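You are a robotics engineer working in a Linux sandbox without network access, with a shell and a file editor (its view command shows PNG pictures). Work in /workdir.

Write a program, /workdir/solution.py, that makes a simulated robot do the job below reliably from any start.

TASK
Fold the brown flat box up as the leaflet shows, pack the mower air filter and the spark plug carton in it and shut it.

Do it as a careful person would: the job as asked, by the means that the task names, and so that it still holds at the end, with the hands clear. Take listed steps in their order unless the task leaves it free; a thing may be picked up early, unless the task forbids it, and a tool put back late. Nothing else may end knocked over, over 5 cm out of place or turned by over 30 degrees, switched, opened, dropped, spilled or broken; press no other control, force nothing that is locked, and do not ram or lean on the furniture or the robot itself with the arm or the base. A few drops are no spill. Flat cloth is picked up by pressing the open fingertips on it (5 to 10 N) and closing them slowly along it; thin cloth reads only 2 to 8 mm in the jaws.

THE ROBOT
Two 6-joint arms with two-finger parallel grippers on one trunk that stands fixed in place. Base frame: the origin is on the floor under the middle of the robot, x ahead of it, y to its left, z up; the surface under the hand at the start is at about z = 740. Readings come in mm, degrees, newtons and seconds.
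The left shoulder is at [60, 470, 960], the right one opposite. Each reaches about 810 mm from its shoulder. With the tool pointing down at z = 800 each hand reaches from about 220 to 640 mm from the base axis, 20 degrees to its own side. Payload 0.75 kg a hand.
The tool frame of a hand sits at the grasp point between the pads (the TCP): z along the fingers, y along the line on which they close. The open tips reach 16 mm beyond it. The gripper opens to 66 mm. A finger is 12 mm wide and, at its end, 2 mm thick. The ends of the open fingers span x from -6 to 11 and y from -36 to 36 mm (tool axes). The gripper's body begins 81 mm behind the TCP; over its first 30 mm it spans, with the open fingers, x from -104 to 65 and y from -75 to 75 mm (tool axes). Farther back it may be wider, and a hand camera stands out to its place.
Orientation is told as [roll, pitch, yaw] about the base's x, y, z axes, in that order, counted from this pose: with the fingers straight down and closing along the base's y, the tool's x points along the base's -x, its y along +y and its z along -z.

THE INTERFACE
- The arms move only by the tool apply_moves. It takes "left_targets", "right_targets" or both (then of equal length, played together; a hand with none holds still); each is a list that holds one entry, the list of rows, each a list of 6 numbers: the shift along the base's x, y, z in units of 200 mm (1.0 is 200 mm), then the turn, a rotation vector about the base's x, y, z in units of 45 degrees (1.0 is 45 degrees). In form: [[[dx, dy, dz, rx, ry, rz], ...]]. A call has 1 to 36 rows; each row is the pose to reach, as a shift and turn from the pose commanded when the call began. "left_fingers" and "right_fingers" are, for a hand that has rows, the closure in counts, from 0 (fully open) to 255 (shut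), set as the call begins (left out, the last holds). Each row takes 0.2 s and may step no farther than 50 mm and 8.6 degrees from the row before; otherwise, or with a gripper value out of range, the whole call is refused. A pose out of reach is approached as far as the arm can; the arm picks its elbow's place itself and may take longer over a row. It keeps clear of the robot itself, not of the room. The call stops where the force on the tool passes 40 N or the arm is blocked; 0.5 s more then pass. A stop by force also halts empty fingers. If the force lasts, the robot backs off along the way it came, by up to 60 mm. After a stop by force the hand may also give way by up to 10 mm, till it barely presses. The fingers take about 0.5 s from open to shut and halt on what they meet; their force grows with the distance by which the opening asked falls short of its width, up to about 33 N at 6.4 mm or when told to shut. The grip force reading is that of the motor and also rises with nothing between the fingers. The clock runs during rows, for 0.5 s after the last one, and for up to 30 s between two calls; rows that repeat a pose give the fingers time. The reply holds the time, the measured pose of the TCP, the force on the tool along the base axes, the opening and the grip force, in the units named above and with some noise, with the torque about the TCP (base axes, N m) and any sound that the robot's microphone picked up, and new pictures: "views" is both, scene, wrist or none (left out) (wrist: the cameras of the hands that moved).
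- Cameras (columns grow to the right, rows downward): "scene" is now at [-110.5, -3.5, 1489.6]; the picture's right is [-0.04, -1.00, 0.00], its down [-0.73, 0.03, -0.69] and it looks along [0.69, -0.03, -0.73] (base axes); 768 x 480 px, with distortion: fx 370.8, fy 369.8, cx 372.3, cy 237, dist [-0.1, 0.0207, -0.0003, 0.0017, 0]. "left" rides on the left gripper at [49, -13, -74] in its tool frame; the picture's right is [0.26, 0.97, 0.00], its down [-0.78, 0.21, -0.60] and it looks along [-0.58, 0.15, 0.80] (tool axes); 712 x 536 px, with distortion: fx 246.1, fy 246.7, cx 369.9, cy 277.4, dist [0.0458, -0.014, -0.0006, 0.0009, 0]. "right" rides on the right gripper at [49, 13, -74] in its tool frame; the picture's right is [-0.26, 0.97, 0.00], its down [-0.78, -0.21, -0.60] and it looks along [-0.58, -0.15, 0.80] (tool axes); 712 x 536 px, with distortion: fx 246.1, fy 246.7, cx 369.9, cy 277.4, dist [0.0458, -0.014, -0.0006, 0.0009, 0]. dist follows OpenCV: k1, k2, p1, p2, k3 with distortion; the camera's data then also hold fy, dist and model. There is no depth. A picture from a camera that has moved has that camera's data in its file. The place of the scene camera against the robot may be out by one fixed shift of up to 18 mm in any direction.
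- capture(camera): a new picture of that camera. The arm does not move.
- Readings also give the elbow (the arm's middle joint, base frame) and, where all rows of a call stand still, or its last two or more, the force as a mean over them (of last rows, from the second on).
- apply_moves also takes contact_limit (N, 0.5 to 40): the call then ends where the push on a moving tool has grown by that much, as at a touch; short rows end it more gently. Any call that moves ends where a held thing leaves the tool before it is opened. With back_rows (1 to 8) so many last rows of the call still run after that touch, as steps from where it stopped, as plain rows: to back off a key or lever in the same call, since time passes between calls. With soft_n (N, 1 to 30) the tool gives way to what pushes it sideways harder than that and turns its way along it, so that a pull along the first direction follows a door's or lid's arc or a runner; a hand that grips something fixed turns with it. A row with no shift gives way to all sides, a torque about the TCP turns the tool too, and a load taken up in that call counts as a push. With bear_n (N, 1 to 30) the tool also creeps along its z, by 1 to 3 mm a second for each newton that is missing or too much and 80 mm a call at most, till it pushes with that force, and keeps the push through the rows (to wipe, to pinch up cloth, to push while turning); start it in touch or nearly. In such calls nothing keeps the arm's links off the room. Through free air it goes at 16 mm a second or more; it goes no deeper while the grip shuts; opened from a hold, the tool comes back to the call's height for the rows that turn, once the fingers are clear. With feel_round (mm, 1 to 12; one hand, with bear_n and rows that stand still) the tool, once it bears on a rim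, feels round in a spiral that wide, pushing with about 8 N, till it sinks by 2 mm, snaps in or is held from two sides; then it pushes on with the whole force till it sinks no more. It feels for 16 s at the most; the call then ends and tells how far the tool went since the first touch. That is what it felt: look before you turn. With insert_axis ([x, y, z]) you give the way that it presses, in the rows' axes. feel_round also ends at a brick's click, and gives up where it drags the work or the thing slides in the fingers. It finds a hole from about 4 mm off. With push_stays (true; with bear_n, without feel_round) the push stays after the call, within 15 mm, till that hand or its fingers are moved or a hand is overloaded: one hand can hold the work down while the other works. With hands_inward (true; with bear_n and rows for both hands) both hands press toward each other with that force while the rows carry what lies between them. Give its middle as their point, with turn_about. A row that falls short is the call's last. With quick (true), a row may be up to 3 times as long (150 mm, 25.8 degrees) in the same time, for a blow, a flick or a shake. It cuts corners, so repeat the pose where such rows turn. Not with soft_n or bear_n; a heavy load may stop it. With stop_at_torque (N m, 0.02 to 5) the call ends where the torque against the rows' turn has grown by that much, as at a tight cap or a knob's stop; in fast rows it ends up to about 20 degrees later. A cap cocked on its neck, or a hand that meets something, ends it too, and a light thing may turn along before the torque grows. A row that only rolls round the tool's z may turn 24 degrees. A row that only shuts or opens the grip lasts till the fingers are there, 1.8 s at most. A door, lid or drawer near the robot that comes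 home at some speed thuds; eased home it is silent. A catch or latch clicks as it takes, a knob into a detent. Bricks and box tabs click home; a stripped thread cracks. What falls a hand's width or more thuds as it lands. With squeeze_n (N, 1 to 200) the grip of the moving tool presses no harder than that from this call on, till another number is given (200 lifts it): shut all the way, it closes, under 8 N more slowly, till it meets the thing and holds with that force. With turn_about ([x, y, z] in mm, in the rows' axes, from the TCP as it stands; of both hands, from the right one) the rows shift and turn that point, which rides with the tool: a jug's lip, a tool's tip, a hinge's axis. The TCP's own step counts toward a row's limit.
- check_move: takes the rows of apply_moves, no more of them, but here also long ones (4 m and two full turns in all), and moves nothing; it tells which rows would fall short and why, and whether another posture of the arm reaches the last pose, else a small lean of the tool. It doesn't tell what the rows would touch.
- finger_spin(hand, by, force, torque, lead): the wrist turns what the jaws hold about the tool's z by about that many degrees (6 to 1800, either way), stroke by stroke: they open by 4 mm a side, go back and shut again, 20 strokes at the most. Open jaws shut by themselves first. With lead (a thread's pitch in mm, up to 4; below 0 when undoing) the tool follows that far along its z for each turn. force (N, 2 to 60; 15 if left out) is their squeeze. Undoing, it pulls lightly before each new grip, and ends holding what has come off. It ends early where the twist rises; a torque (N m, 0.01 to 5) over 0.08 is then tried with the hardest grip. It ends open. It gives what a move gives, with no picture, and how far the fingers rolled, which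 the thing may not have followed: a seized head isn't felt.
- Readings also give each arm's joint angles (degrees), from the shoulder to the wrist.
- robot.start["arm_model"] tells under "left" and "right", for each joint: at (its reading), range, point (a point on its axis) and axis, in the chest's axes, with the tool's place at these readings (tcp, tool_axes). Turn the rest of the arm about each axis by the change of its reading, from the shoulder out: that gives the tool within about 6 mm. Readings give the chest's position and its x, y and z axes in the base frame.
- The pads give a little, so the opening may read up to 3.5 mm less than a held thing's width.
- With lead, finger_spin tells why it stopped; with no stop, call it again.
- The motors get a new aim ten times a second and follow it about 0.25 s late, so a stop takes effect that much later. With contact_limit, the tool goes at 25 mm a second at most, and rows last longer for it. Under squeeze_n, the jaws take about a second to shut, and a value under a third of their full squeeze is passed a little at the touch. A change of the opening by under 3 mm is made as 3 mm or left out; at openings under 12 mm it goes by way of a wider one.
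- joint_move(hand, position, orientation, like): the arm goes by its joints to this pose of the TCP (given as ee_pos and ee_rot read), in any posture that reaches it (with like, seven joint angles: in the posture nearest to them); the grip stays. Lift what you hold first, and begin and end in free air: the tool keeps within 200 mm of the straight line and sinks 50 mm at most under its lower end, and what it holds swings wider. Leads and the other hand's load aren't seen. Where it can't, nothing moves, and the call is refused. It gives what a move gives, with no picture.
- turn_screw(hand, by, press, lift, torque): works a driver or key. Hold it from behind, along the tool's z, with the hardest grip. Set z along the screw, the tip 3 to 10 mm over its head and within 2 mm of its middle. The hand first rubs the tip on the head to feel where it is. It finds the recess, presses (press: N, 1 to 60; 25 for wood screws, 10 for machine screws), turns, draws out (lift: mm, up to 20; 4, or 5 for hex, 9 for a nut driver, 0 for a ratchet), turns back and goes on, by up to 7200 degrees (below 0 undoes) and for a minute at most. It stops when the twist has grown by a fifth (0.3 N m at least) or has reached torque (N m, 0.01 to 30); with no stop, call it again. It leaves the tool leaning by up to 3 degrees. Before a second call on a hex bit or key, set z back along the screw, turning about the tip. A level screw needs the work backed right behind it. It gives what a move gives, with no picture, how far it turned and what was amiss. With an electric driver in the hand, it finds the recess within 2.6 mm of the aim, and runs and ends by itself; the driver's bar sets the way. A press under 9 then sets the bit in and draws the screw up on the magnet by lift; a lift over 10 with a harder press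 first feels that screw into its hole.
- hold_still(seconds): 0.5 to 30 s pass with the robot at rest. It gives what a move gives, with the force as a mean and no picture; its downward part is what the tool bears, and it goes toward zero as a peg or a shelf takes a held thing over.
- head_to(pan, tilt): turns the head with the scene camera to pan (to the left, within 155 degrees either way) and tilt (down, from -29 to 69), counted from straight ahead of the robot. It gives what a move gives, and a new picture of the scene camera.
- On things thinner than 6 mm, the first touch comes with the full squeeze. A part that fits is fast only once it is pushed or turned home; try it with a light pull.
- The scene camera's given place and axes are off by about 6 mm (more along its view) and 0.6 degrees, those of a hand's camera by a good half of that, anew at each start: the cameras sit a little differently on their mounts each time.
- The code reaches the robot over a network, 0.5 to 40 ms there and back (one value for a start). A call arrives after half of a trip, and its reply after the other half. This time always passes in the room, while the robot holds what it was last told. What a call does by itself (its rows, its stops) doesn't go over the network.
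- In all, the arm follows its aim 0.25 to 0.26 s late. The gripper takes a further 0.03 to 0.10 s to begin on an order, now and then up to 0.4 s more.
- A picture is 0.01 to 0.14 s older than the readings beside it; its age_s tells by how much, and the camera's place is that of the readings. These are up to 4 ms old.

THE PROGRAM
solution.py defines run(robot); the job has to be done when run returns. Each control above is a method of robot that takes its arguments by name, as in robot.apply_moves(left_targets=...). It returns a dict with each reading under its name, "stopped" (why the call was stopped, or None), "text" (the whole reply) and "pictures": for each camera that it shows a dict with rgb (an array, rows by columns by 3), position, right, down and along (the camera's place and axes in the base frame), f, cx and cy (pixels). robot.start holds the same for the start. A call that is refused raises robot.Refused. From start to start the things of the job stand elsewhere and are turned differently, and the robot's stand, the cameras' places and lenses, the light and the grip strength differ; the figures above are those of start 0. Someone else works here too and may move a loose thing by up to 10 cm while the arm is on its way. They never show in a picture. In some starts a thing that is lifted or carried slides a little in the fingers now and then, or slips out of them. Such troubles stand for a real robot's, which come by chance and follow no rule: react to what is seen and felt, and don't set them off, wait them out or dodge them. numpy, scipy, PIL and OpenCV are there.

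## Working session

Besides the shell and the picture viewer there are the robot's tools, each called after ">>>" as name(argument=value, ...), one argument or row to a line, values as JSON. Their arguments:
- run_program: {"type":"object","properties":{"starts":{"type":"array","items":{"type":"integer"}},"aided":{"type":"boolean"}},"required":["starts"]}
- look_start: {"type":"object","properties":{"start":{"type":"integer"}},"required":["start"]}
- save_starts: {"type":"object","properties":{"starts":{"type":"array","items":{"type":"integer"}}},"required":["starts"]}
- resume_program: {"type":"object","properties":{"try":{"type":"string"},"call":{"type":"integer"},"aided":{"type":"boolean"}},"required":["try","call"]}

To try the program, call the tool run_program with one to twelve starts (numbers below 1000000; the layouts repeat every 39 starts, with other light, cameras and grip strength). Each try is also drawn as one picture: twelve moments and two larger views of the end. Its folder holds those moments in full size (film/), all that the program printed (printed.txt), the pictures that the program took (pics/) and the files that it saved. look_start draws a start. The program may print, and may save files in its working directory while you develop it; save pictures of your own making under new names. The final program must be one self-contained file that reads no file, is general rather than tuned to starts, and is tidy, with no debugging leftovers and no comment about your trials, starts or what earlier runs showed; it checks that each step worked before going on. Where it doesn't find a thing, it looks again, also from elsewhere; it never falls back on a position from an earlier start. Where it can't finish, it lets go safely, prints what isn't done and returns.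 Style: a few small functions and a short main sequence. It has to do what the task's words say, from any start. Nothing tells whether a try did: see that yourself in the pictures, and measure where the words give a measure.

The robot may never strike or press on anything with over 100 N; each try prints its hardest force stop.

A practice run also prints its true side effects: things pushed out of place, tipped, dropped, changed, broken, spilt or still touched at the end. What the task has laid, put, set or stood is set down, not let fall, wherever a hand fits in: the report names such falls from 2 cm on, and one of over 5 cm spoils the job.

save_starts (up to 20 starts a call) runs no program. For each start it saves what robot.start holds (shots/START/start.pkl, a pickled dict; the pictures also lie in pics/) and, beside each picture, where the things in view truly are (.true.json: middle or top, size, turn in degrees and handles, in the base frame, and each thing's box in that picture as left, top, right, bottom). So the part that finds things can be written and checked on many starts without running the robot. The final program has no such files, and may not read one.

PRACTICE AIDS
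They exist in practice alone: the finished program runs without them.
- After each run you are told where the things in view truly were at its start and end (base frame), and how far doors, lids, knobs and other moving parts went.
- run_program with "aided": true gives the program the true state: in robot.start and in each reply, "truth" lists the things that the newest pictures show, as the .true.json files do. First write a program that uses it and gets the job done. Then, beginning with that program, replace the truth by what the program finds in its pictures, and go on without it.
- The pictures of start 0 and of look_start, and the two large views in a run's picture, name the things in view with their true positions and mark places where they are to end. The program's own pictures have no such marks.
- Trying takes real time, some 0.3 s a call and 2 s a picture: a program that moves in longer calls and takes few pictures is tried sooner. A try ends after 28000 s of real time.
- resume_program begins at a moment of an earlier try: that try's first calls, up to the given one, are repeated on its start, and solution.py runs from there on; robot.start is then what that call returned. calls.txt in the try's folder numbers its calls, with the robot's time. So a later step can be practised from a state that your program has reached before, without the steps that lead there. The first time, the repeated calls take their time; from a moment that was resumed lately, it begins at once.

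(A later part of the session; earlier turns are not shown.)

```bash
cd /workdir; ls; ls dev runs | head -120; wc -l dev/*.py
```

```text
dev
pics
runs
shots
solution.py
start0
tmp
dev:
b.sh
base.py
cal.py
dbg.py
dry.py
e1.py
e10.py
e11.py
e12.py
e13.py
e14.py
e15.py
e16.py
e17.py
e18.py
e19.py
e2.py
e20.py
e21.py
e22.py
e23.py
e3.py
e4.py
e5.py
e6.py
e7.py
e8.py
e9.py
fold.py
fold_old.py
front.py
geom.py
h1.py
h2.py
l.sh
lib0.py
lib1.py
lib2.py
mot.py
mot_old.py
oldfit.py
rect.py
rect2.py
shut.py
t1.py
t10.py
t11.py
t12.py
t13.py
t14.py
t2.py
t3.py
t4.py
t5.py
t6.py
t7.py
t8.py
t9.py
v.py
view.py
vis.py

runs:
003_start4
004_start28
005_start18
006_start18
007_start4
008_start4
009_start4
010_start4
011_start4
012_start4
013_start4
014_start4
015_start4
016_start4
017_start4
018_start4
019_start4
020_start4
021_start4
022_start4
023_start4
024_start4
025_start4
026_start4
027_start4
028_start4
029_start4
030_start4
031_start4
032_start4
033_start4
034_start4
035_start4
036_start4
037_start4
038_start4
039_start4
040_start4
041_start4
042_start4
043_start4
044_start4
   174 dev/base.py
    57 dev/cal.py
    40 dev/dbg.py
    25 dev/dry.py
    16 dev/e1.py
    28 dev/e10.py
    10 dev/e11.py
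    18 dev/e12.py
    13 dev/e13.py
    21 dev/e14.py
     8 dev/e15.py
    14 dev/e16.py
     6 dev/e17.py
    25 dev/e18.py
    15 dev/e19.py
    33 dev/e2.py
    11 dev/e20.py
     9 dev/e21.py
     6 dev/e22.py
     6 dev/e23.py
    32 dev/e3.py
    11 dev/e4.py
    24 dev/e5.py
    24 dev/e6.py
    20 dev/e7.py
    26 dev/e8.py
    29 dev/e9.py
   185 dev/fold.py
    97 dev/fold_old.py
    54 dev/front.py
    29 dev/geom.py
    37 dev/h1.py
    12 dev/h2.py
    43 dev/lib0.py
    22 dev/lib1.py
    52 dev/lib2.py
   200 dev/mot.py
   165 dev/mot_old.py
    36 dev/oldfit.py
    18 dev/rect.py
    24 dev/rect2.py
    38 dev/shut.py
     9 dev/t1.py
    13 dev/t10.py
    13 dev/t11.py
    20 dev/t12.py
    10 dev/t13.py
    13 dev/t14.py
    14 dev/t2.py
    16 dev/t3.py
    24 dev/t4.py
    16 dev/t5.py
    42 dev/t6.py
    15 dev/t7.py
    25 dev/t8.py
    16 dev/t9.py
    16 dev/v.py
    16 dev/view.py
   306 dev/vis.py
  2297 total
```

```bash
cd /workdir; cat dev/base.py dev/mot.py
```

```text
import numpy as np
import cv2
from scipy.optimize import least_squares
from scipy.spatial.transform import Rotation

TABLE = 740.0
CARD = 3.0


# ---------------------------------------------------------------- geometry

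def turn(axis, degrees):
    """Rotation matrix about an axis."""
    return from_rotvec(unit(axis) * degrees)


def pose(rotation=np.eye(3), position=(0, 0, 0)):
    frame = np.eye(4)
    frame[:3, :3], frame[:3, 3] = rotation, position
    return frame


def about(point, axis, degrees):
    """The motion that turns about an axis through a point."""
    rotation = turn(axis, degrees)
    return pose(rotation, point - rotation @ point)


def apply(frame, points):
    return np.asarray(points, float) @ frame[:3, :3].T + frame[:3, 3]


def unit(vector):
    vector = np.asarray(vector, float)
    return vector / np.linalg.norm(vector, axis=-1, keepdims=True)


def rotvec(rotation):
    return Rotation.from_matrix(rotation).as_rotvec(degrees=True)


def from_rotvec(degrees):
    return cv2.Rodrigues(np.radians(np.asarray(degrees, float)))[0]


def between(a, b, share):
    """The pose that lies this share of the way from a to b."""
    rotation = from_rotvec(rotvec(b[:3, :3] @ a[:3, :3].T) * share) @ a[:3, :3]
    return pose(rotation, a[:3, 3] + (b[:3, 3] - a[:3, 3]) * share)


def gap(a, b):
    """Distance and angle between two poses."""
    return np.linalg.norm(a[:3, 3] - b[:3, 3]), np.linalg.norm(rotvec(b[:3, :3] @ a[:3, :3].T))


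def shifted(frame, shift):
    return pose(position=shift) @ frame


inv = np.linalg.inv
X, Y, Z = np.eye(3)
TOOL_DOWN = np.diag([-1.0, 1.0, -1.0])


# ---------------------------------------------------------------- the arms' kinematics

UPPER_ARM, UPPER_BEND, FOREARM, HAND = 305.9, 11.3, 300.0, 199.7
JOINT_LOW = np.array([-175.0, -104, 2, -175, -105, -175])
JOINT_HIGH = np.array([175.0, 70, 178, 175, 126, 175])
SIDE = {'left': 1, 'right': -1}


def shoulder(hand):
    return np.array([60.0, 470.0 * SIDE[hand], 960.0])


def chain(hand, q):
    """Tool pose, and a point and the axis of each joint, at the joint angles q."""
    s = SIDE[hand]
    r1 = turn(Z, -s * q[0])
    elbow = shoulder(hand) + r1 @ turn(Y, q[1] + UPPER_BEND) @ Z * UPPER_ARM
    r3 = r1 @ turn(Y, q[1] + q[2] - 90)
    wrist = elbow + r3 @ X * FOREARM
    r5 = r3 @ turn(X, -s * q[3]) @ turn(Y, q[4])
    r6 = r5 @ turn(X, -s * q[5])
    tool = pose(r6 @ turn(Y, 90), wrist + r6 @ X * HAND)
    points = np.array([shoulder(hand), shoulder(hand), elbow, wrist, wrist, wrist])
    axes = np.array([-s * Z, r1 @ Y, r1 @ Y, -s * r3 @ X, r5 @ Y, -s * r6 @ X])
    return tool, points, axes


def forward(hand, q):
    return chain(hand, q)[0]


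def inverse(hand, tool, like=None):
    """Joint angles (elbow up) that reach a tool pose, nearest to `like`; None if it is too far."""
    s = SIDE[hand]
    arm = tool[:3, 3] - tool[:3, 2] * HAND - shoulder(hand)
    reach = np.linalg.norm(arm)
    if reach > UPPER_ARM + FOREARM - 0.01:
        return None
    q1 = -s * np.degrees(np.arctan2(arm[1], arm[0]))
    inner = np.degrees(np.arccos((UPPER_ARM ** 2 + FOREARM ** 2 - reach ** 2) / (2 * UPPER_ARM * FOREARM)))
    lift = np.degrees(np.arcsin(FOREARM * np.sin(np.radians(inner)) / reach))
    q2 = np.degrees(np.arccos(arm[2] / reach)) - lift - UPPER_BEND
    q3 = 180 - inner + UPPER_BEND
    rest = (turn(Z, -s * q1) @ turn(Y, q2 + q3 - 90)).T @ tool[:3, :3] @ turn(Y, -90)
    q5 = np.degrees(np.arccos(np.clip(rest[0, 0], -1, 1)))
    q4 = -s * np.degrees(np.arctan2(rest[1, 0], -rest[2, 0]))
    q6 = -s * np.degrees(np.arctan2(rest[0, 1], rest[0, 2]))
    options = [np.array([q1, q2, q3, q4, q5, q6]),
               np.array([q1, q2, q3, q4 - 180 * np.sign(q4), -q5, q6 - 180 * np.sign(q6)])]
    if like is None:
        return options[0]
    for q in options:
        q[[3, 5]] += 360 * np.round((like[[3, 5]] - q[[3, 5]]) / 360)
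    return min(options, key=lambda q: np.abs(q - like).sum())


def read_pose(reply, hand):
    rotation = Rotation.from_euler('xyz', reply[hand + '_ee_rot'], degrees=True).as_matrix()
    return pose(rotation @ TOOL_DOWN, reply[hand + '_ee_pos'])


def read_joints(reply, hand):
    return np.delete(np.array(reply[hand + '_joint angles'], float), 2)


# ---------------------------------------------------------------- the box

def mirrored(half):
    return half + [(-x, y) for x, y in reversed(half)]


def box_panels():
    """name: (parent, point on the crease, crease axis, outline) in the flat box's frame: the origin is under
    the middle of the bottom, y points to the lid, and a positive angle folds a panel up."""
    panels = {
        'bottom': (None, (0, 0), X, mirrored([(91.5, -81.5), (91.5, 81.5)])),
        'front': ('bottom', (0, -81.5), -X, mirrored([(93.2, -130.5), (93.2, -87), (91.5, -81.5)])),
        'rim': ('front', (0, -130.5), -X, mirrored([(89, -137.3), (89, -130.5)])),
        'inner': ('rim', (0, -137.3), -X, mirrored([(33, -184.7), (34.7, -187.7), (66.3, -187.7), (68, -184.7),
                                                    (85.7, -184.7), (88.7, -137.3)])),
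        'back': ('bottom', (0, 81.5), X, mirrored([(91.5, 81.5), (91.5, 130.5)])),
        'lid': ('back', (0, 130.5), X, mirrored([(88.3, 130.5), (88.3, 283.5)])),
        'flap': ('lid', (0, 283.5), X, mirrored([(82.7, 283.5), (71, 324.3)])),
    }
    for s, tag in ((1, '+'), (-1, '-')):
        def sided(outline):
            return [(s * x, y) for x, y in outline][::s]
        panels['side' + tag] = ('bottom', (s * 91.5, 0), -s * Y,
                                sided([(91.5, -78.3), (140.7, -78.3), (140.7, 78.3), (91.5, 78.3)]))
        panels['front ear' + tag] = ('side' + tag, (0, -78.3), -X,
                                     sided([(95, -138.3), (128.7, -138.3), (138.7, -118.3), (138.7, -78.3), (95, -78.3)]))
        panels['back ear' + tag] = ('side' + tag, (0, 78.3), X,
                                    sided([(95, 78.3), (138.7, 78.3), (138.7, 114.3), (128.7, 134.3), (95, 134.3)]))
        panels['wing' + tag] = ('lid', (s * 87, 0), -s * Y,
                                sided([(88.3, 136.7), (98, 140), (106, 146), (113, 154), (121, 167), (128.3, 181),
                                       (128.3, 261), (88.3, 276)]))
    return {name: (parent, np.array([*point, CARD / 2]), axis, np.array(outline, float))
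            for name, (parent, point, axis, outline) in panels.items()}


PANELS = box_panels()


def panel_frames(folds):
    """For each panel the motion from its flat place to its folded one."""
    frames = {None: np.eye(4)}
    for name, (parent, point, axis, _) in PANELS.items():
        frames[name] = frames[parent] @ about(point, axis, folds.get(name, 0.0))
    return frames


# ---------------------------------------------------------------- moving

class Trouble(Exception):
    """A step did not work and cannot be mended."""


COMPLIANCE = np.array([0.37, 0.2, 0.22, 0.6, 0.4, 0.6])  # degrees that each joint gives for 1 N m


def joint_torques(hand, joints, force, point=(0, 0, 0), torque=np.zeros(3)):
    """The torque (N m) on each joint from a force at a point of the tool, and from a torque on it."""
    tool, points, axes = chain(hand, joints)
    return np.cross(axes, apply(tool, point) - points) @ force / 1000 + axes @ torque


def gravity(hand, joints):
    """Roughly the torque (N m) that the arm's weight puts on each joint."""
    tool, points, axes = chain(hand, joints)
    masses = ((0.8, (points[0] + points[2]) / 2, 1), (0.9, (points[2] + points[3]) / 2, 2), (0.9, apply(tool, [-10, 0, -110]), 5))
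    return np.array([sum(mass * np.cross(centre - points[j], -Z) @ axes[j] / 102 for mass, centre, last in masses if j <= last)
                     for j in range(6)])


def jacobian(hand, joints):
    """The tool's shift (base axes) and turn (its own axes) for one degree of each joint."""
    tool, points, axes = chain(hand, joints)
    return np.vstack([np.radians(np.cross(axes, tool[:3, 3] - points)).T, (axes @ tool[:3, :3]).T])


class Arm:
    """One arm. Its joints come to rest off their command, by a bias, a sag under the arm's weight and a play from
    friction. A Kalman filter learns these, and the error of `aim`, the commanded pose; the rows make up for them."""

    def __init__(self, hand, belief, reply):
        self.hand, self.belief, self.contact, self.carrying = hand, belief, np.zeros(3), False
        self.read(reply)
        self.lag = np.array([[-0.1, 0, 0, 0, -0.1, 0], [0, 0.2, 0.06, 0.6, 0.3, 0], [0.15, 1.0, 0.45, 0.2, 0.2, 0.2]])
        self.cov = np.diag(np.r_[[0.1, 0.3, 0.3, 0.1, 0.1, 0.1], [0, 0.05, 0.08, 0.2, 0.2, 0],
                                 [0.05, 0.2, 0.15, 0.07, 0.07, 0.07], np.zeros(6)] ** 2)
        self.restart()

    def restart(self):
        """At the start and after a stop, the command is known only from where the arm stands and how it strains."""
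        self.wanted, self.way, self.travel = self.joints, np.zeros(6), np.zeros(6)
        self.press = 0.0
        self.aim = forward(self.hand, self.joints - (self.lag * self.causes(self.joints)).sum(0) - COMPLIANCE * self.strain)
        self.doubt_aim()

    def doubt_aim(self):
        self.cov[18:, :] = self.cov[:, 18:] = 0
        self.cov[18:, 18:] = np.diag([2.5, 2.5, 3, 0.5, 0.5, 0.3]) ** 2

    def causes(self, joints):
        return np.array([np.ones(6), gravity(self.hand, joints), -self.way * max(0.45, 1 - self.press / 30)])

    def tool(self):
        """Where the tool truly is."""
        return forward(self.hand, self.joints + self.belief[self.hand + ' joints'])

    def goal(self):
        """Where the tool was last asked to be."""
        return forward(self.hand, self.wanted + self.belief[self.hand + ' joints'])

    def solve(self, path, joints=None):
        """The joint readings along a path of true tool poses; None if the arm cannot follow it."""
        zero = self.belief[self.hand + ' joints']
        joints, result = self.wanted if joints is None else joints, []
        for tool in path:
            following = inverse(self.hand, tool, joints + zero)
            if following is None:
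                note('Traceback: too far', tool[:3, 3], tool[:3, 2])
                return None
            following = following - zero
            if ((following < JOINT_LOW + [3, 3, 16, 3, 3, 3]).any() or (following > JOINT_HIGH - 3).any()
                    or np.abs(following - joints).max() > 30):
                note('Traceback: limit', joints, following, tool[:3, 3])
                return None
            joints = following
            result.append(joints)
        return result

    def rows(self, course, press):
        """The rows for a course of joint readings, while the point `contact` bears down with `press` newtons."""
        start, rows = self.aim, []
        for joints in course:
            step = joints - self.wanted
            self.travel = np.where(step * self.travel >= 0, self.travel + step, step)
            self.way = np.clip(self.way + step / 0.12, -1, 1)
            self.cov[range(6), range(6)] += np.array([1, 6, 6, 2, 3, 2]) ** 2 * 1e-4 * min(np.abs(step[:5]).max(), 3)
            self.wanted = joints
            self.press += np.clip(press - self.press, -8, 5)
            give = COMPLIANCE * joint_torques(self.hand, joints, -Z * self.press, self.contact)
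            aim = forward(self.hand, joints + give - (self.lag * self.causes(joints)).sum(0))
            distance, angle = gap(self.aim, aim)
            self.aim = between(self.aim, aim, 1 / max(1, distance / 49, angle / 8.4))
            rows.append([*(self.aim[:3, 3] - start[:3, 3]) / 200, *rotvec(self.aim[:3, :3] @ start[:3, :3].T) / 45])
        return rows

    def read(self, reply):
        self.joints = inverse(self.hand, read_pose(reply, self.hand), read_joints(reply, self.hand))
        if self.joints is None:
            self.joints = read_joints(reply, self.hand)
        self.opening = reply[self.hand + '_grip_width']
        self.strain = joint_torques(self.hand, self.joints, reply[self.hand + '_contact_force'], torque=reply[self.hand + '_torque'])

    def learn(self):
        """After a move through free air: learns from the joints that moved how far they trail."""
        moved = (np.abs(self.way) == 1) & (np.abs(self.travel) > 0.2)
        sent, causes = inverse(self.hand, self.aim, self.joints), self.causes(self.joints)
        if sent is None or not moved.any():
            return
        slopes = np.hstack([*map(np.diag, causes), np.linalg.pinv(jacobian(self.hand, sent))])[moved]
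        surprise = (self.joints - sent - (self.lag * causes).sum(0))[moved]
        gain = self.cov @ slopes.T @ inv(slopes @ self.cov @ slopes.T + np.eye(moved.sum()) * 0.07 ** 2)
        change = gain @ surprise
        self.cov -= gain @ slopes @ self.cov
        self.lag += change[:18].reshape(3, 6)
        self.lag[2] = np.clip(self.lag[2], 0.05, 2.0)
        self.aim = shifted(self.aim @ pose(from_rotvec(change[21:])), change[18:21])


def sample(start, waypoints, speed):
    """Poses, one for each row, along straight lines through the waypoints at `speed` mm a row, easing in at the end."""
    corners = [start, *waypoints]
    lengths = [max(d / speed, a / min(5.5, speed * 0.5), 1e-6) for d, a in map(gap, corners, corners[1:])]
    marks = np.r_[0, np.cumsum(lengths)]
    easing = [d for d in (1.5 / speed, 5 / speed, 12 / speed, 24 / speed) if d < min(1.6, marks[-1] * 0.8) and speed > 3]
    steady = marks[-1] - max(easing, default=0)
    times = np.r_[np.linspace(0, steady, int(np.ceil(steady)) + 1)[1:], marks[-1] - np.array([0, *easing][-2::-1])]
    legs = np.clip(np.searchsorted(marks, times) - 1, 0, len(lengths) - 1)
    return [between(corners[i], corners[i + 1], (t - marks[i]) / lengths[i]) for i, t in zip(legs, times)]


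class Rig:
    """The robot with what is known about it and about the box."""

    def __init__(self, robot):
        self.robot, self.reply, self.belief = robot, robot.start, Belief()
        self.arms = {hand: Arm(hand, self.belief, robot.start) for hand in SIDE}

    def play(self, courses, fingers=None, free=True, press=0.0, **options):
        """Plays courses of joint readings, for one hand or both together."""
        count = max(max(len(course), int(abs(press - self.arms[hand].press) / 5) + 1) for hand, course in courses.items())
        courses = {hand: [course[min(i, len(course) - 1)] for i in range(count + 1)] for hand, course in courses.items()}
        for first in range(0, count + 1, 36):
            call = {hand + '_targets': [self.arms[hand].rows(course[first:first + 36], press)] for hand, course in courses.items()}
            call.update({hand + '_fingers': int(round(255 * (1 - width / 66))) for hand, width in (fingers or {}).items()})
            self.reply = self.robot.apply_moves(**call, **options)
            for arm in self.arms.values():
                arm.read(self.reply)
            for hand in courses: KD.append((hand,self.reply['stopped'],self.arms[hand].aim,self.arms[hand].joints,self.arms[hand].strain,self.arms[hand].way))
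            if self.reply['stopped'] or 'out of reach' in self.reply['text']:
                for hand in courses:
                    self.arms[hand].restart()
                note('stopped', self.reply['stopped'] or [l for l in self.reply['text'].splitlines() if 'out of reach' in l])
                return False
        for hand in courses if free and not press else ():
            self.arms[hand].learn()
        return True

    def move(self, hand, *waypoints, speed=28.0, fingers=None, free=True, settle=None, **options):
        """Moves the tool through true poses; with `settle`, goes on until it is that near to the last one."""
        arm = self.arms[hand]
        course = arm.solve(sample(arm.goal(), waypoints, speed))
        if course is None:
            raise Trouble(f'the {hand} arm cannot follow its path')
        done = self.play({hand: course}, None if fingers is None else {hand: fingers}, free, **options)
        if not done and len(waypoints) == 1 and 'left the tool' in self.reply['text'] and not arm.carrying:
            done = self.play({hand: arm.solve(sample(arm.goal(), waypoints, speed))}, None if fingers is None else {hand: fingers}, free, **options)
        for _ in range(4 if done and settle else 0):
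            if gap(arm.tool(), arm.goal())[0] < settle:
                break
            arm.wanted = arm.joints
            self.play({hand: [course[-1]]})
        told(self, hand)
        return done

    def swing(self, hand, tool, *onward, **options):
        """Goes to a pose in free air by turning each joint evenly, never below the move's lower end; then straight on."""
        start, end = self.arms[hand].wanted + self.belief[hand + ' joints'], inverse(hand, tool)
        if end is None:
            raise Trouble(f'the {hand} arm cannot reach')
        path = [forward(hand, start + (end - start) * share) for share in np.linspace(0, 1, 11)]
        floor = min(apply(path[0], PAD)[2], apply(tool, PAD)[2])
        return self.move(hand, *[raised(step, floor) for step in path[1:]], *onward, **options)

    def look(self, camera, reaches=(12, 8, 5, 3, 3), creases=(), angles=()):
        """Takes a picture and fits the box to it, trying `angles` on the `creases`. Returns how many edge points agree."""
        belief, reply = self.belief, {**self.reply, **self.robot.capture(camera=camera)}
        view = View(reply['pictures'][camera])
        before = belief.x.copy(), belief.cov.copy()
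        agreed = belief.update(camera, view, reply, reaches, carried_by(creases))
        if creases:
            belief.scan(camera, view, reply, creases, angles)
            belief.loosen('box', [1.5, 1.5, 0.5])
            agreed = belief.update(camera, view, reply, (5, 3, 3))
        keep_look(self, camera, reply, before, agreed)
        return agreed
```

```bash
cd /workdir; cat dev/vis.py dev/cal.py
```

```text
# ---------------------------------------------------------------- seeing

class View:
    """An undistorted picture, with the camera's pose as it was read."""

    def __init__(self, picture):
        self.matrix = np.array([[picture['f'], 0, picture['cx']],
                                [0, picture.get('fy', picture['f']), picture['cy']], [0, 0, 1]])
        rgb, dist = np.ascontiguousarray(picture['rgb']), np.array(picture.get('dist', np.zeros(5)), float)
        self.rgb = cv2.GaussianBlur(cv2.undistort(rgb, self.matrix, dist).astype(np.float32), (0, 0), 0.7)
        axes = np.array([picture['right'], picture['down'], picture['along']], float).T
        self.pose = pose(Rotation.from_matrix(axes).as_matrix(), picture['position'])

    def pixels(self, points):
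        """Pixels of points that are given in the camera's frame."""
        image = points @ self.matrix.T
        return image[..., :2] / np.maximum(image[..., 2:], 1.0)

    def colours(self, pixels):
        pixels = pixels.astype(np.float32)
        return cv2.remap(self.rgb, pixels[..., 0], pixels[..., 1], cv2.INTER_LINEAR)

    def on_level(self, pixels, height, camera=None):
        """Where the rays through these pixels meet a level plane."""
        camera = self.pose if camera is None else camera
        pixels = np.asarray(pixels, float)
        rays = np.concatenate([pixels, np.ones_like(pixels[..., :1])], -1) @ inv(self.matrix).T @ camera[:3, :3].T
        return camera[:3, 3] + rays * ((height - camera[2, 3]) / np.minimum(rays[..., 2:], -1e-3))


def warmth(rgb):
    """Above zero on brown card, below zero on the blue table."""
    return (rgb[..., 0] - rgb[..., 2]) / (rgb.sum(-1) + 30)


def inside(outline, points):
    """Which points lie inside a polygon."""
    a, b = outline, np.roll(outline, -1, 0)
    x, y = points[:, :1], points[:, 1:2]
    crossing = (a[:, 1] > y) != (b[:, 1] > y)
    cut = a[:, 0] + (y - a[:, 1]) * (b[:, 0] - a[:, 0]) / (b[:, 1] - a[:, 1] + 1e-12)
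    return (crossing & (x < cut)).sum(1) % 2 == 1


def first_hits(frames, eye, points):
    """For the rays from the eye through the points: the first panel met (-1: none) and how far past the point."""
    nearest, panel = np.full(len(points), np.inf), np.full(len(points), -1)
    lengths = np.linalg.norm(points - eye, axis=1)
    for index, (name, (_, _, _, outline)) in enumerate(PANELS.items()):
        back = inv(frames[name])
        origin = apply(back, eye)
        rays = apply(back, points) - origin
        for level in (0.0, CARD):
            share = (level - origin[2]) / (rays[:, 2] + 1e-12)
            past = (share - 1) * lengths
            hit = (share > 0) & (past < nearest) & inside(outline, origin[:2] + rays[:, :2] * share[:, None])
            nearest[hit], panel[hit] = past[hit], index
    return panel, nearest


def edge_samples(spacing=5.0):
    """Points along all panels' edges in the flat box: panel index, point, outward normal."""
    owners, points, normals = [], [], []
    for index, (_, _, _, outline) in enumerate(PANELS.values()):
        for a, b in zip(outline, np.roll(outline, -1, 0)):
            count = int(np.linalg.norm(b - a) / spacing)
            along = unit(b - a)
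            for share in (np.arange(count) + 0.5) / max(count, 1):
                owners.append(index)
                points.append([*(a + (b - a) * share), CARD / 2])
                normals.append([along[1], -along[0], 0])
    return np.array(owners), np.array(points), np.array(normals)


EDGE_OWNER, EDGE_POINT, EDGE_NORMAL = edge_samples()
NAMES = list(PANELS)


def carried_by(creases):
    """The panels that move with these creases."""
    moved = list(creases)
    for name, (parent, *_) in PANELS.items():
        if parent in moved and name not in moved:
            moved.append(name)
    return moved


def visible_edges(view, camera, folds):
    """The edge points that a camera (pose in the box's frame) sees: their panel, their place on the flat box,
    their outward direction in the picture, and the panel that lies behind them (-1: none)."""
    frames = panel_frames(folds)
    stack = np.array([frames[name] for name in NAMES])[EDGE_OWNER]
    points = np.einsum('nij,nj->ni', stack[:, :3, :3], EDGE_POINT) + stack[:, :3, 3]
    outward, face = np.einsum('nij,nj->ni', stack[:, :3, :3], EDGE_NORMAL), stack[:, :3, 2]
    eye, back = camera[:3, 3], inv(camera)
    along = np.cross(face, outward)
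    across = unit(np.cross(along, points - eye))
    across *= np.sign((across * outward).sum(1, keepdims=True))
    lift = np.sign((across * face).sum(1, keepdims=True)) * CARD / 2
    points = points + face * lift
    seen = apply(back, points)
    pixels = view.pixels(seen)
    step = view.pixels(apply(back, points + along)) - pixels
    normals = unit(step[:, ::-1] * [1, -1] + 1e-9)
    normals *= np.sign(((view.pixels(apply(back, points + across)) - pixels) * normals).sum(1, keepdims=True))
    margin = across * np.maximum(2.0, 2.5 * seen[:, 2:] / view.matrix[0, 0])
    front, front_past = first_hits(frames, eye, points - margin)
    behind, behind_past = first_hits(frames, eye, points + margin)
    height, width = view.rgb.shape[:2]
    good = ((seen[:, 2] > 25) & (pixels > 3).all(1) & (pixels < [width - 4, height - 4]).all(1)
            & (front == EDGE_OWNER) & (behind != EDGE_OWNER) & (behind_past > -2))
    return EDGE_OWNER[good], (EDGE_POINT + Z * lift)[good], normals[good], behind[good], behind_past[good]


def place_edges(owners, flat, folds):
    frames = panel_frames(folds)
    stack = np.array([frames[name] for name in NAMES])[owners]
    return np.einsum('nij,nj->ni', stack[:, :3, :3], flat) + stack[:, :3, 3]


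def find_outline(view, pixels, normals, reach):
    """How far along each normal the card ends and the blue table begins (nan where that is not seen)."""
    offsets = np.arange(-reach - 5, reach + 6.0)
    rgb = view.colours(pixels[:, None] + normals[:, None] * offsets[:, None])
    warm, light = warmth(rgb), rgb.sum(-1)
    signal = rgb[..., 0] - rgb[..., 2]
    slope = signal[:, 4:-6] - signal[:, 6:-4]
    likely = ((warm[:, 2:-8] > 0.04) & (warm[:, 8:-2] < -0.02) & (light[:, 2:-8] > 110) & (light[:, 10:] > 110))
    score = np.where(likely, slope / (1 + (offsets[5:-5] / reach) ** 2), 0)
    return np.where(score.max(1) > 4, peak(slope, score.argmax(1)) - reach, np.nan)


def outline_score(view, camera, folds):
    """How well a picture shows card just inside, and the table just outside, the outline of a box folded like this."""
    owners, flat, normals, behind, _ = visible_edges(view, camera, folds)
    pixels = view.pixels(apply(inv(camera), place_edges(owners, flat, folds)))
    if not len(pixels):
        return 0.0
    rgb = view.colours(pixels[:, None] + normals[:, None] * np.array([-3.0, 3.0])[:, None])
    card, table = (warmth(rgb) > 0.04) & (rgb.sum(-1) > 70), (warmth(rgb) < -0.02) & (rgb.sum(-1) > 110)
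    wrong = table[:, 0] | np.where(behind < 0, card[:, 1], table[:, 1])
    return float((card[:, 0] & table[:, 1] & (behind < 0)).sum() - wrong.sum())


def peak(slope, best):
    """Sub-pixel place of each row's maximum near the column `best`."""
    rows, best = np.arange(len(best)), np.clip(best, 1, slope.shape[1] - 2)
    low, top, high = slope[rows, best - 1], slope[rows, best], slope[rows, best + 1]
    return best + np.clip(0.5 * (high - low) / np.maximum(2 * top - low - high, 1e-3), -1, 1)


def finger_outline():
    """Points on the open fingertips' outline in the tool's frame, with the outline's direction and outer side."""
    points = []
    for s in (1, -1):
        points += [([x, s * 33, 16], X, Z) for x in np.linspace(0.8, 6.8, 6)]
        for d in np.linspace(4, 28, 9):
            points.append(([-1.2 - 0.18 * d, s * 33, 16 - d], [-0.18, 0, -1], -X))
            points.append(([8.85 + 0.2 * d, s * (34 + 0.42 * d), 16 - d], [0.2, s * 0.42, -1], X + s * Y))
    return np.array(points, float).transpose(1, 0, 2)


def mount_shift(view, mount):
    """How far a hand camera sits from its nominal mount, from where it sees the open fingertips; None if unclear."""
    points, along, outward = finger_outline()

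    def pixels(shift, extra=0):
        return view.pixels(apply(inv(mount), points + extra - shift))

    shift = np.zeros(3)
    for reach in (22, 14, 8, 4, 4):
        start = pixels(shift)
        normals = unit((pixels(shift, along) - start)[:, ::-1] * [1, -1])
        normals *= np.sign(((pixels(shift, outward) - start) * normals).sum(1, keepdims=True))
        light = view.colours(start[:, None] + normals[:, None] * np.arange(-reach - 1, reach + 2.0)[:, None]).sum(-1)
        slope = light[:, 2:] - light[:, :-2]
        best = (slope / (light[:, 1:-1] + 100)).argmax(1)
        target = start + normals * (peak(slope, best) - reach)[:, None]
        fit = least_squares(lambda x: np.r_[((pixels(x) - target) * normals).sum(1), x / 6], shift, loss='soft_l1')
        shift = fit.x
    return shift if np.median(np.abs(fit.fun)) < 1.3 else None


def table_map(view, camera, cell=4.0):
    """The picture as a plan of the table, and the base x, y of each of its cells."""
    grid = np.stack(np.meshgrid(np.arange(60, 800, cell), np.arange(-520, 700, cell), indexing='ij'), -1)
    points = np.concatenate([grid, np.full_like(grid[..., :1], TABLE + CARD)], -1)
    return view.colours(view.pixels(apply(inv(camera), points))), grid


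def find_flat_box(view, cell=4.0, half=85):
    """Rough x, y and turn of the flat box in a picture, or None."""
    rgb, grid = table_map(view, view.pose, cell)
    warm, lit = warmth(rgb), rgb.sum(-1) > 150
    evidence = (lit & (warm > 0.06)).astype(np.float32) - (lit & (warm < -0.03))
    evidence = np.pad(evidence, half)
    best = (-np.inf,)
    for yaw in range(-180, 180, 3):
        shape = np.zeros((2 * half + 1,) * 2, np.uint8)
        for _, _, _, outline in PANELS.values():
            corners = outline @ turn(Z, yaw)[:2, :2].T / cell + half
            cv2.fillPoly(shape, [np.round(corners[:, ::-1]).astype(np.int32)], 1)
        stencil = 2.0 * shape - cv2.dilate(shape, np.ones((7, 7), np.uint8))
        score = cv2.matchTemplate(evidence, stencil.astype(np.float32), cv2.TM_CCORR) / shape.sum()
        if score.max() > best[0]:
            best = (score.max(), *grid[np.unravel_index(score.argmax(), score.shape)], yaw)
    return np.array(best[1:]) if best[0] > 0.45 else None


class Belief:
    """A Kalman filter over what is only roughly known: the joints' zero errors, the cameras' mounts,
    the box's place on the table and the angles of its creases."""

    SPREAD = {'left joints': [1.2] * 3 + [3.0] * 3, 'left mount': [3.0] * 3 + [0.25] * 3,
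              'right joints': [1.2] * 3 + [3.0] * 3, 'right mount': [3.0] * 3 + [0.25] * 3,
              'scene mount': [12.0] * 3 + [0.6] * 3, 'jitter': [0.6] * 3 + [0.15] * 3, 'box': [20.0, 20.0, 4.0],
              **{name: [1e-3] for name in NAMES[1:]}}

    def __init__(self):
        ends = np.cumsum([len(spread) for spread in self.SPREAD.values()])
        self.at = {key: np.arange(end - len(spread), end) for (key, spread), end in zip(self.SPREAD.items(), ends)}
        self.x = np.zeros(ends[-1])
        self.cov = np.diag(np.concatenate(list(self.SPREAD.values())) ** 2)

    def __getitem__(self, key):
        values = self.x[self.at[key]]
        return values[0] if len(values) == 1 else values

    def expect(self, key, value, spread):
        """Replaces what is known about a quantity."""
        at = self.at[key]
        self.x[at] = value
        self.cov[at, :] = self.cov[:, at] = 0
        self.cov[at, at] = np.square(spread)

    def loosen(self, key, spread):
        self.cov[self.at[key], self.at[key]] += np.square(spread)

    def doubt(self, key):
        return np.sqrt(self.cov[self.at[key], self.at[key]])

    def box(self, x=None):
        px, py, yaw = (self.x if x is None else x)[self.at['box']]
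        return pose(turn(Z, yaw), [px, py, TABLE])

    def folds(self, x=None):
        return {name: (self.x if x is None else x)[self.at[name][0]] for name in NAMES[1:]}

    def camera(self, name, view, reply, x=None):
        """The true pose of the camera that took a picture."""
        x = self.x if x is None else x
        error = x[self.at[name + ' mount']] + x[self.at['jitter']] * (name != 'scene')
        error = pose(from_rotvec(error[3:]), error[:3])
        if name == 'scene':
            return view.pose @ error
        tool = read_pose(reply, name)
        joints = inverse(name, tool, read_joints(reply, name))
        return forward(name, joints + x[self.at[name + ' joints']]) @ error @ inv(tool) @ view.pose

    def scan(self, name, view, reply, creases, angles):
        """Tries these angles on the creases, and expects the one that suits the picture best."""
        camera = inv(self.box()) @ self.camera(name, view, reply)
        scores = [outline_score(view, camera, {**self.folds(), **dict.fromkeys(creases, angle)}) for angle in angles]
        scores = np.convolve(np.pad(scores, 1, 'edge'), [0.2, 0.6, 0.2], 'valid')
        note('scan', creases, *[f'{a:.0f}:{s:.0f}' for a, s in zip(angles, scores - scores.max()) if s > -12])
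        for crease in creases:
            self.expect(crease, angles[scores.argmax()], 3.0)

    def update(self, name, view, reply, reaches=(12, 8, 5, 3, 3), skip=()):
        """Fits the box's edges, but for the panels in `skip`, to a picture. Returns how many edge points agree."""
        self.expect('jitter', 0.0, self.SPREAD['jitter'])
        prior, x = inv(self.cov), self.x.copy()
        keys = [key for key in self.at if key.split()[0] not in {'left', 'right', 'scene'} - {name}]
        free = [i for key in keys for i in self.at[key] if self.cov[i, i] > 1e-4]

        def in_box(x):
            return inv(self.box(x)) @ self.camera(name, view, reply, x)

        def predicted(x):
            return view.pixels(apply(inv(in_box(x)), place_edges(owners, flat, self.folds(x))))

        for reach in reaches:
            owners, flat, normals, behind, _ = visible_edges(view, in_box(x), self.folds(x))
            if len(owners) < 10:
                return 0
            pixels = predicted(x)
            offset = np.where((behind < 0) & ~np.isin(owners, [NAMES.index(panel) for panel in skip]), find_outline(view, pixels, normals, reach), np.nan)
            found = ~np.isnan(offset)
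            owners, flat, normals, pixels, offset = owners[found], flat[found], normals[found], pixels[found], offset[found]
            if len(owners) < 10:
                return 0
            slopes = np.zeros((len(owners), len(x)))
            for i in free:
                slopes[:, i] = ((predicted(x + np.eye(len(x))[i] * 0.01) - pixels) * normals).sum(1) / 0.01
            step = np.zeros(len(x))
            for scale in reach / np.array([1.0, 2, 3, 4, 5]):
                error = offset - slopes @ step
                weight = 1 / (1 + (error / scale) ** 2) ** 2 / (scale + 1) ** 2
                information = prior + slopes.T @ (slopes * weight[:, None])
                step = np.linalg.solve(information, slopes.T @ (weight * offset) + prior @ (self.x - x))
            x = x + step
        self.x, self.cov = x, inv(information)
        self.last = (view, in_box(x), int((np.abs(error) < 1).sum()), len(found), float(np.sqrt(np.mean(np.minimum(error ** 2, 4)))))
        return int((np.abs(error) < 1).sum())


# ---------------------------------------------------------------- getting to know the arms

def tool_frame(pointing, jaw, position=(0, 0, 0)):
    """The tool's pose with the fingers along `pointing` and its y as near to `jaw` as can be."""
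    z = unit(pointing)
    y = unit(jaw - z * (z @ jaw))
    return pose(np.array([np.cross(y, z), y, z]).T, position)


def park(hand):
    return pose(TOOL_DOWN, [340, 400 * SIDE[hand], 1000])


def survey_poses(rig, hand):
    """Tool poses of varied lean and roll from which the hand's camera sees the flat box."""
    arm, middle = rig.arms[hand], apply(rig.belief.box(), [0, 20 + 50 * SIDE[hand], 0])
    heading = unit((middle - shoulder(hand)) * [1, 1, 0])
    across = np.cross(Z, heading)
    poses = []
    for lean, swing, roll in ((10, 0, 20), (45, 25, -50), (20, -25, 70), (35, 0, 0), (5, 15, -20)):
        pointing = turn(heading, swing * SIDE[hand]) @ turn(across, -lean) @ -Z
        frame = tool_frame(pointing, turn(Z, roll * SIDE[hand]) @ across)
        sight = frame[:3, :3] @ unit([-0.25, 0, 1])
        place = middle - sight * 130 / -sight[2]
        place[0] = np.clip(place[0], 290 + 120 * pointing[0], 440)
        for _ in range(40):
            joints = inverse(hand, shifted(frame, place))
            if joints is not None and joints[2] > 40:
                break
            place = place + unit((shoulder(hand) - place) * [0.3, 1, 0]) * 10
        poses.append(shifted(frame, place))
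    return poses


def survey(rig):
    """Finds the flat box and learns the arms' and cameras' errors from it."""
    belief = rig.belief
    for hand in SIDE:
        view = View(rig.robot.start['pictures'][hand])
        shift = mount_shift(view, inv(read_pose(rig.robot.start, hand)) @ view.pose)
        belief.expect(hand + ' mount', [*shift, 0, 0, 0], [0.7, 0.7, 1.0, 0.25, 0.25, 0.25])
    rig.play({hand: arm.solve(sample(arm.goal(), [park(hand)], 28)) for hand, arm in rig.arms.items()})
    reply = rig.robot.head_to(pan=3, tilt=54)
    belief.expect('box', find_flat_box(View(reply['pictures']['scene'])), [20, 20, 4])
    belief.update('scene', View(reply['pictures']['scene']), reply)
    for hand in SIDE:
        for count, tool in enumerate(survey_poses(rig, hand)):
            try:
                rig.move(hand, tool)
            except Trouble:
                note('skip')
                continue
            rig.look(hand, (40, 25, 12, 6, 3, 3) if count < 3 else (12, 6, 3, 3))
        note(hand, belief[hand + ' joints'], belief.doubt(hand + ' joints'), belief[hand + ' mount'], *rig.arms[hand].lag)
        rig.move(hand, park(hand))
```

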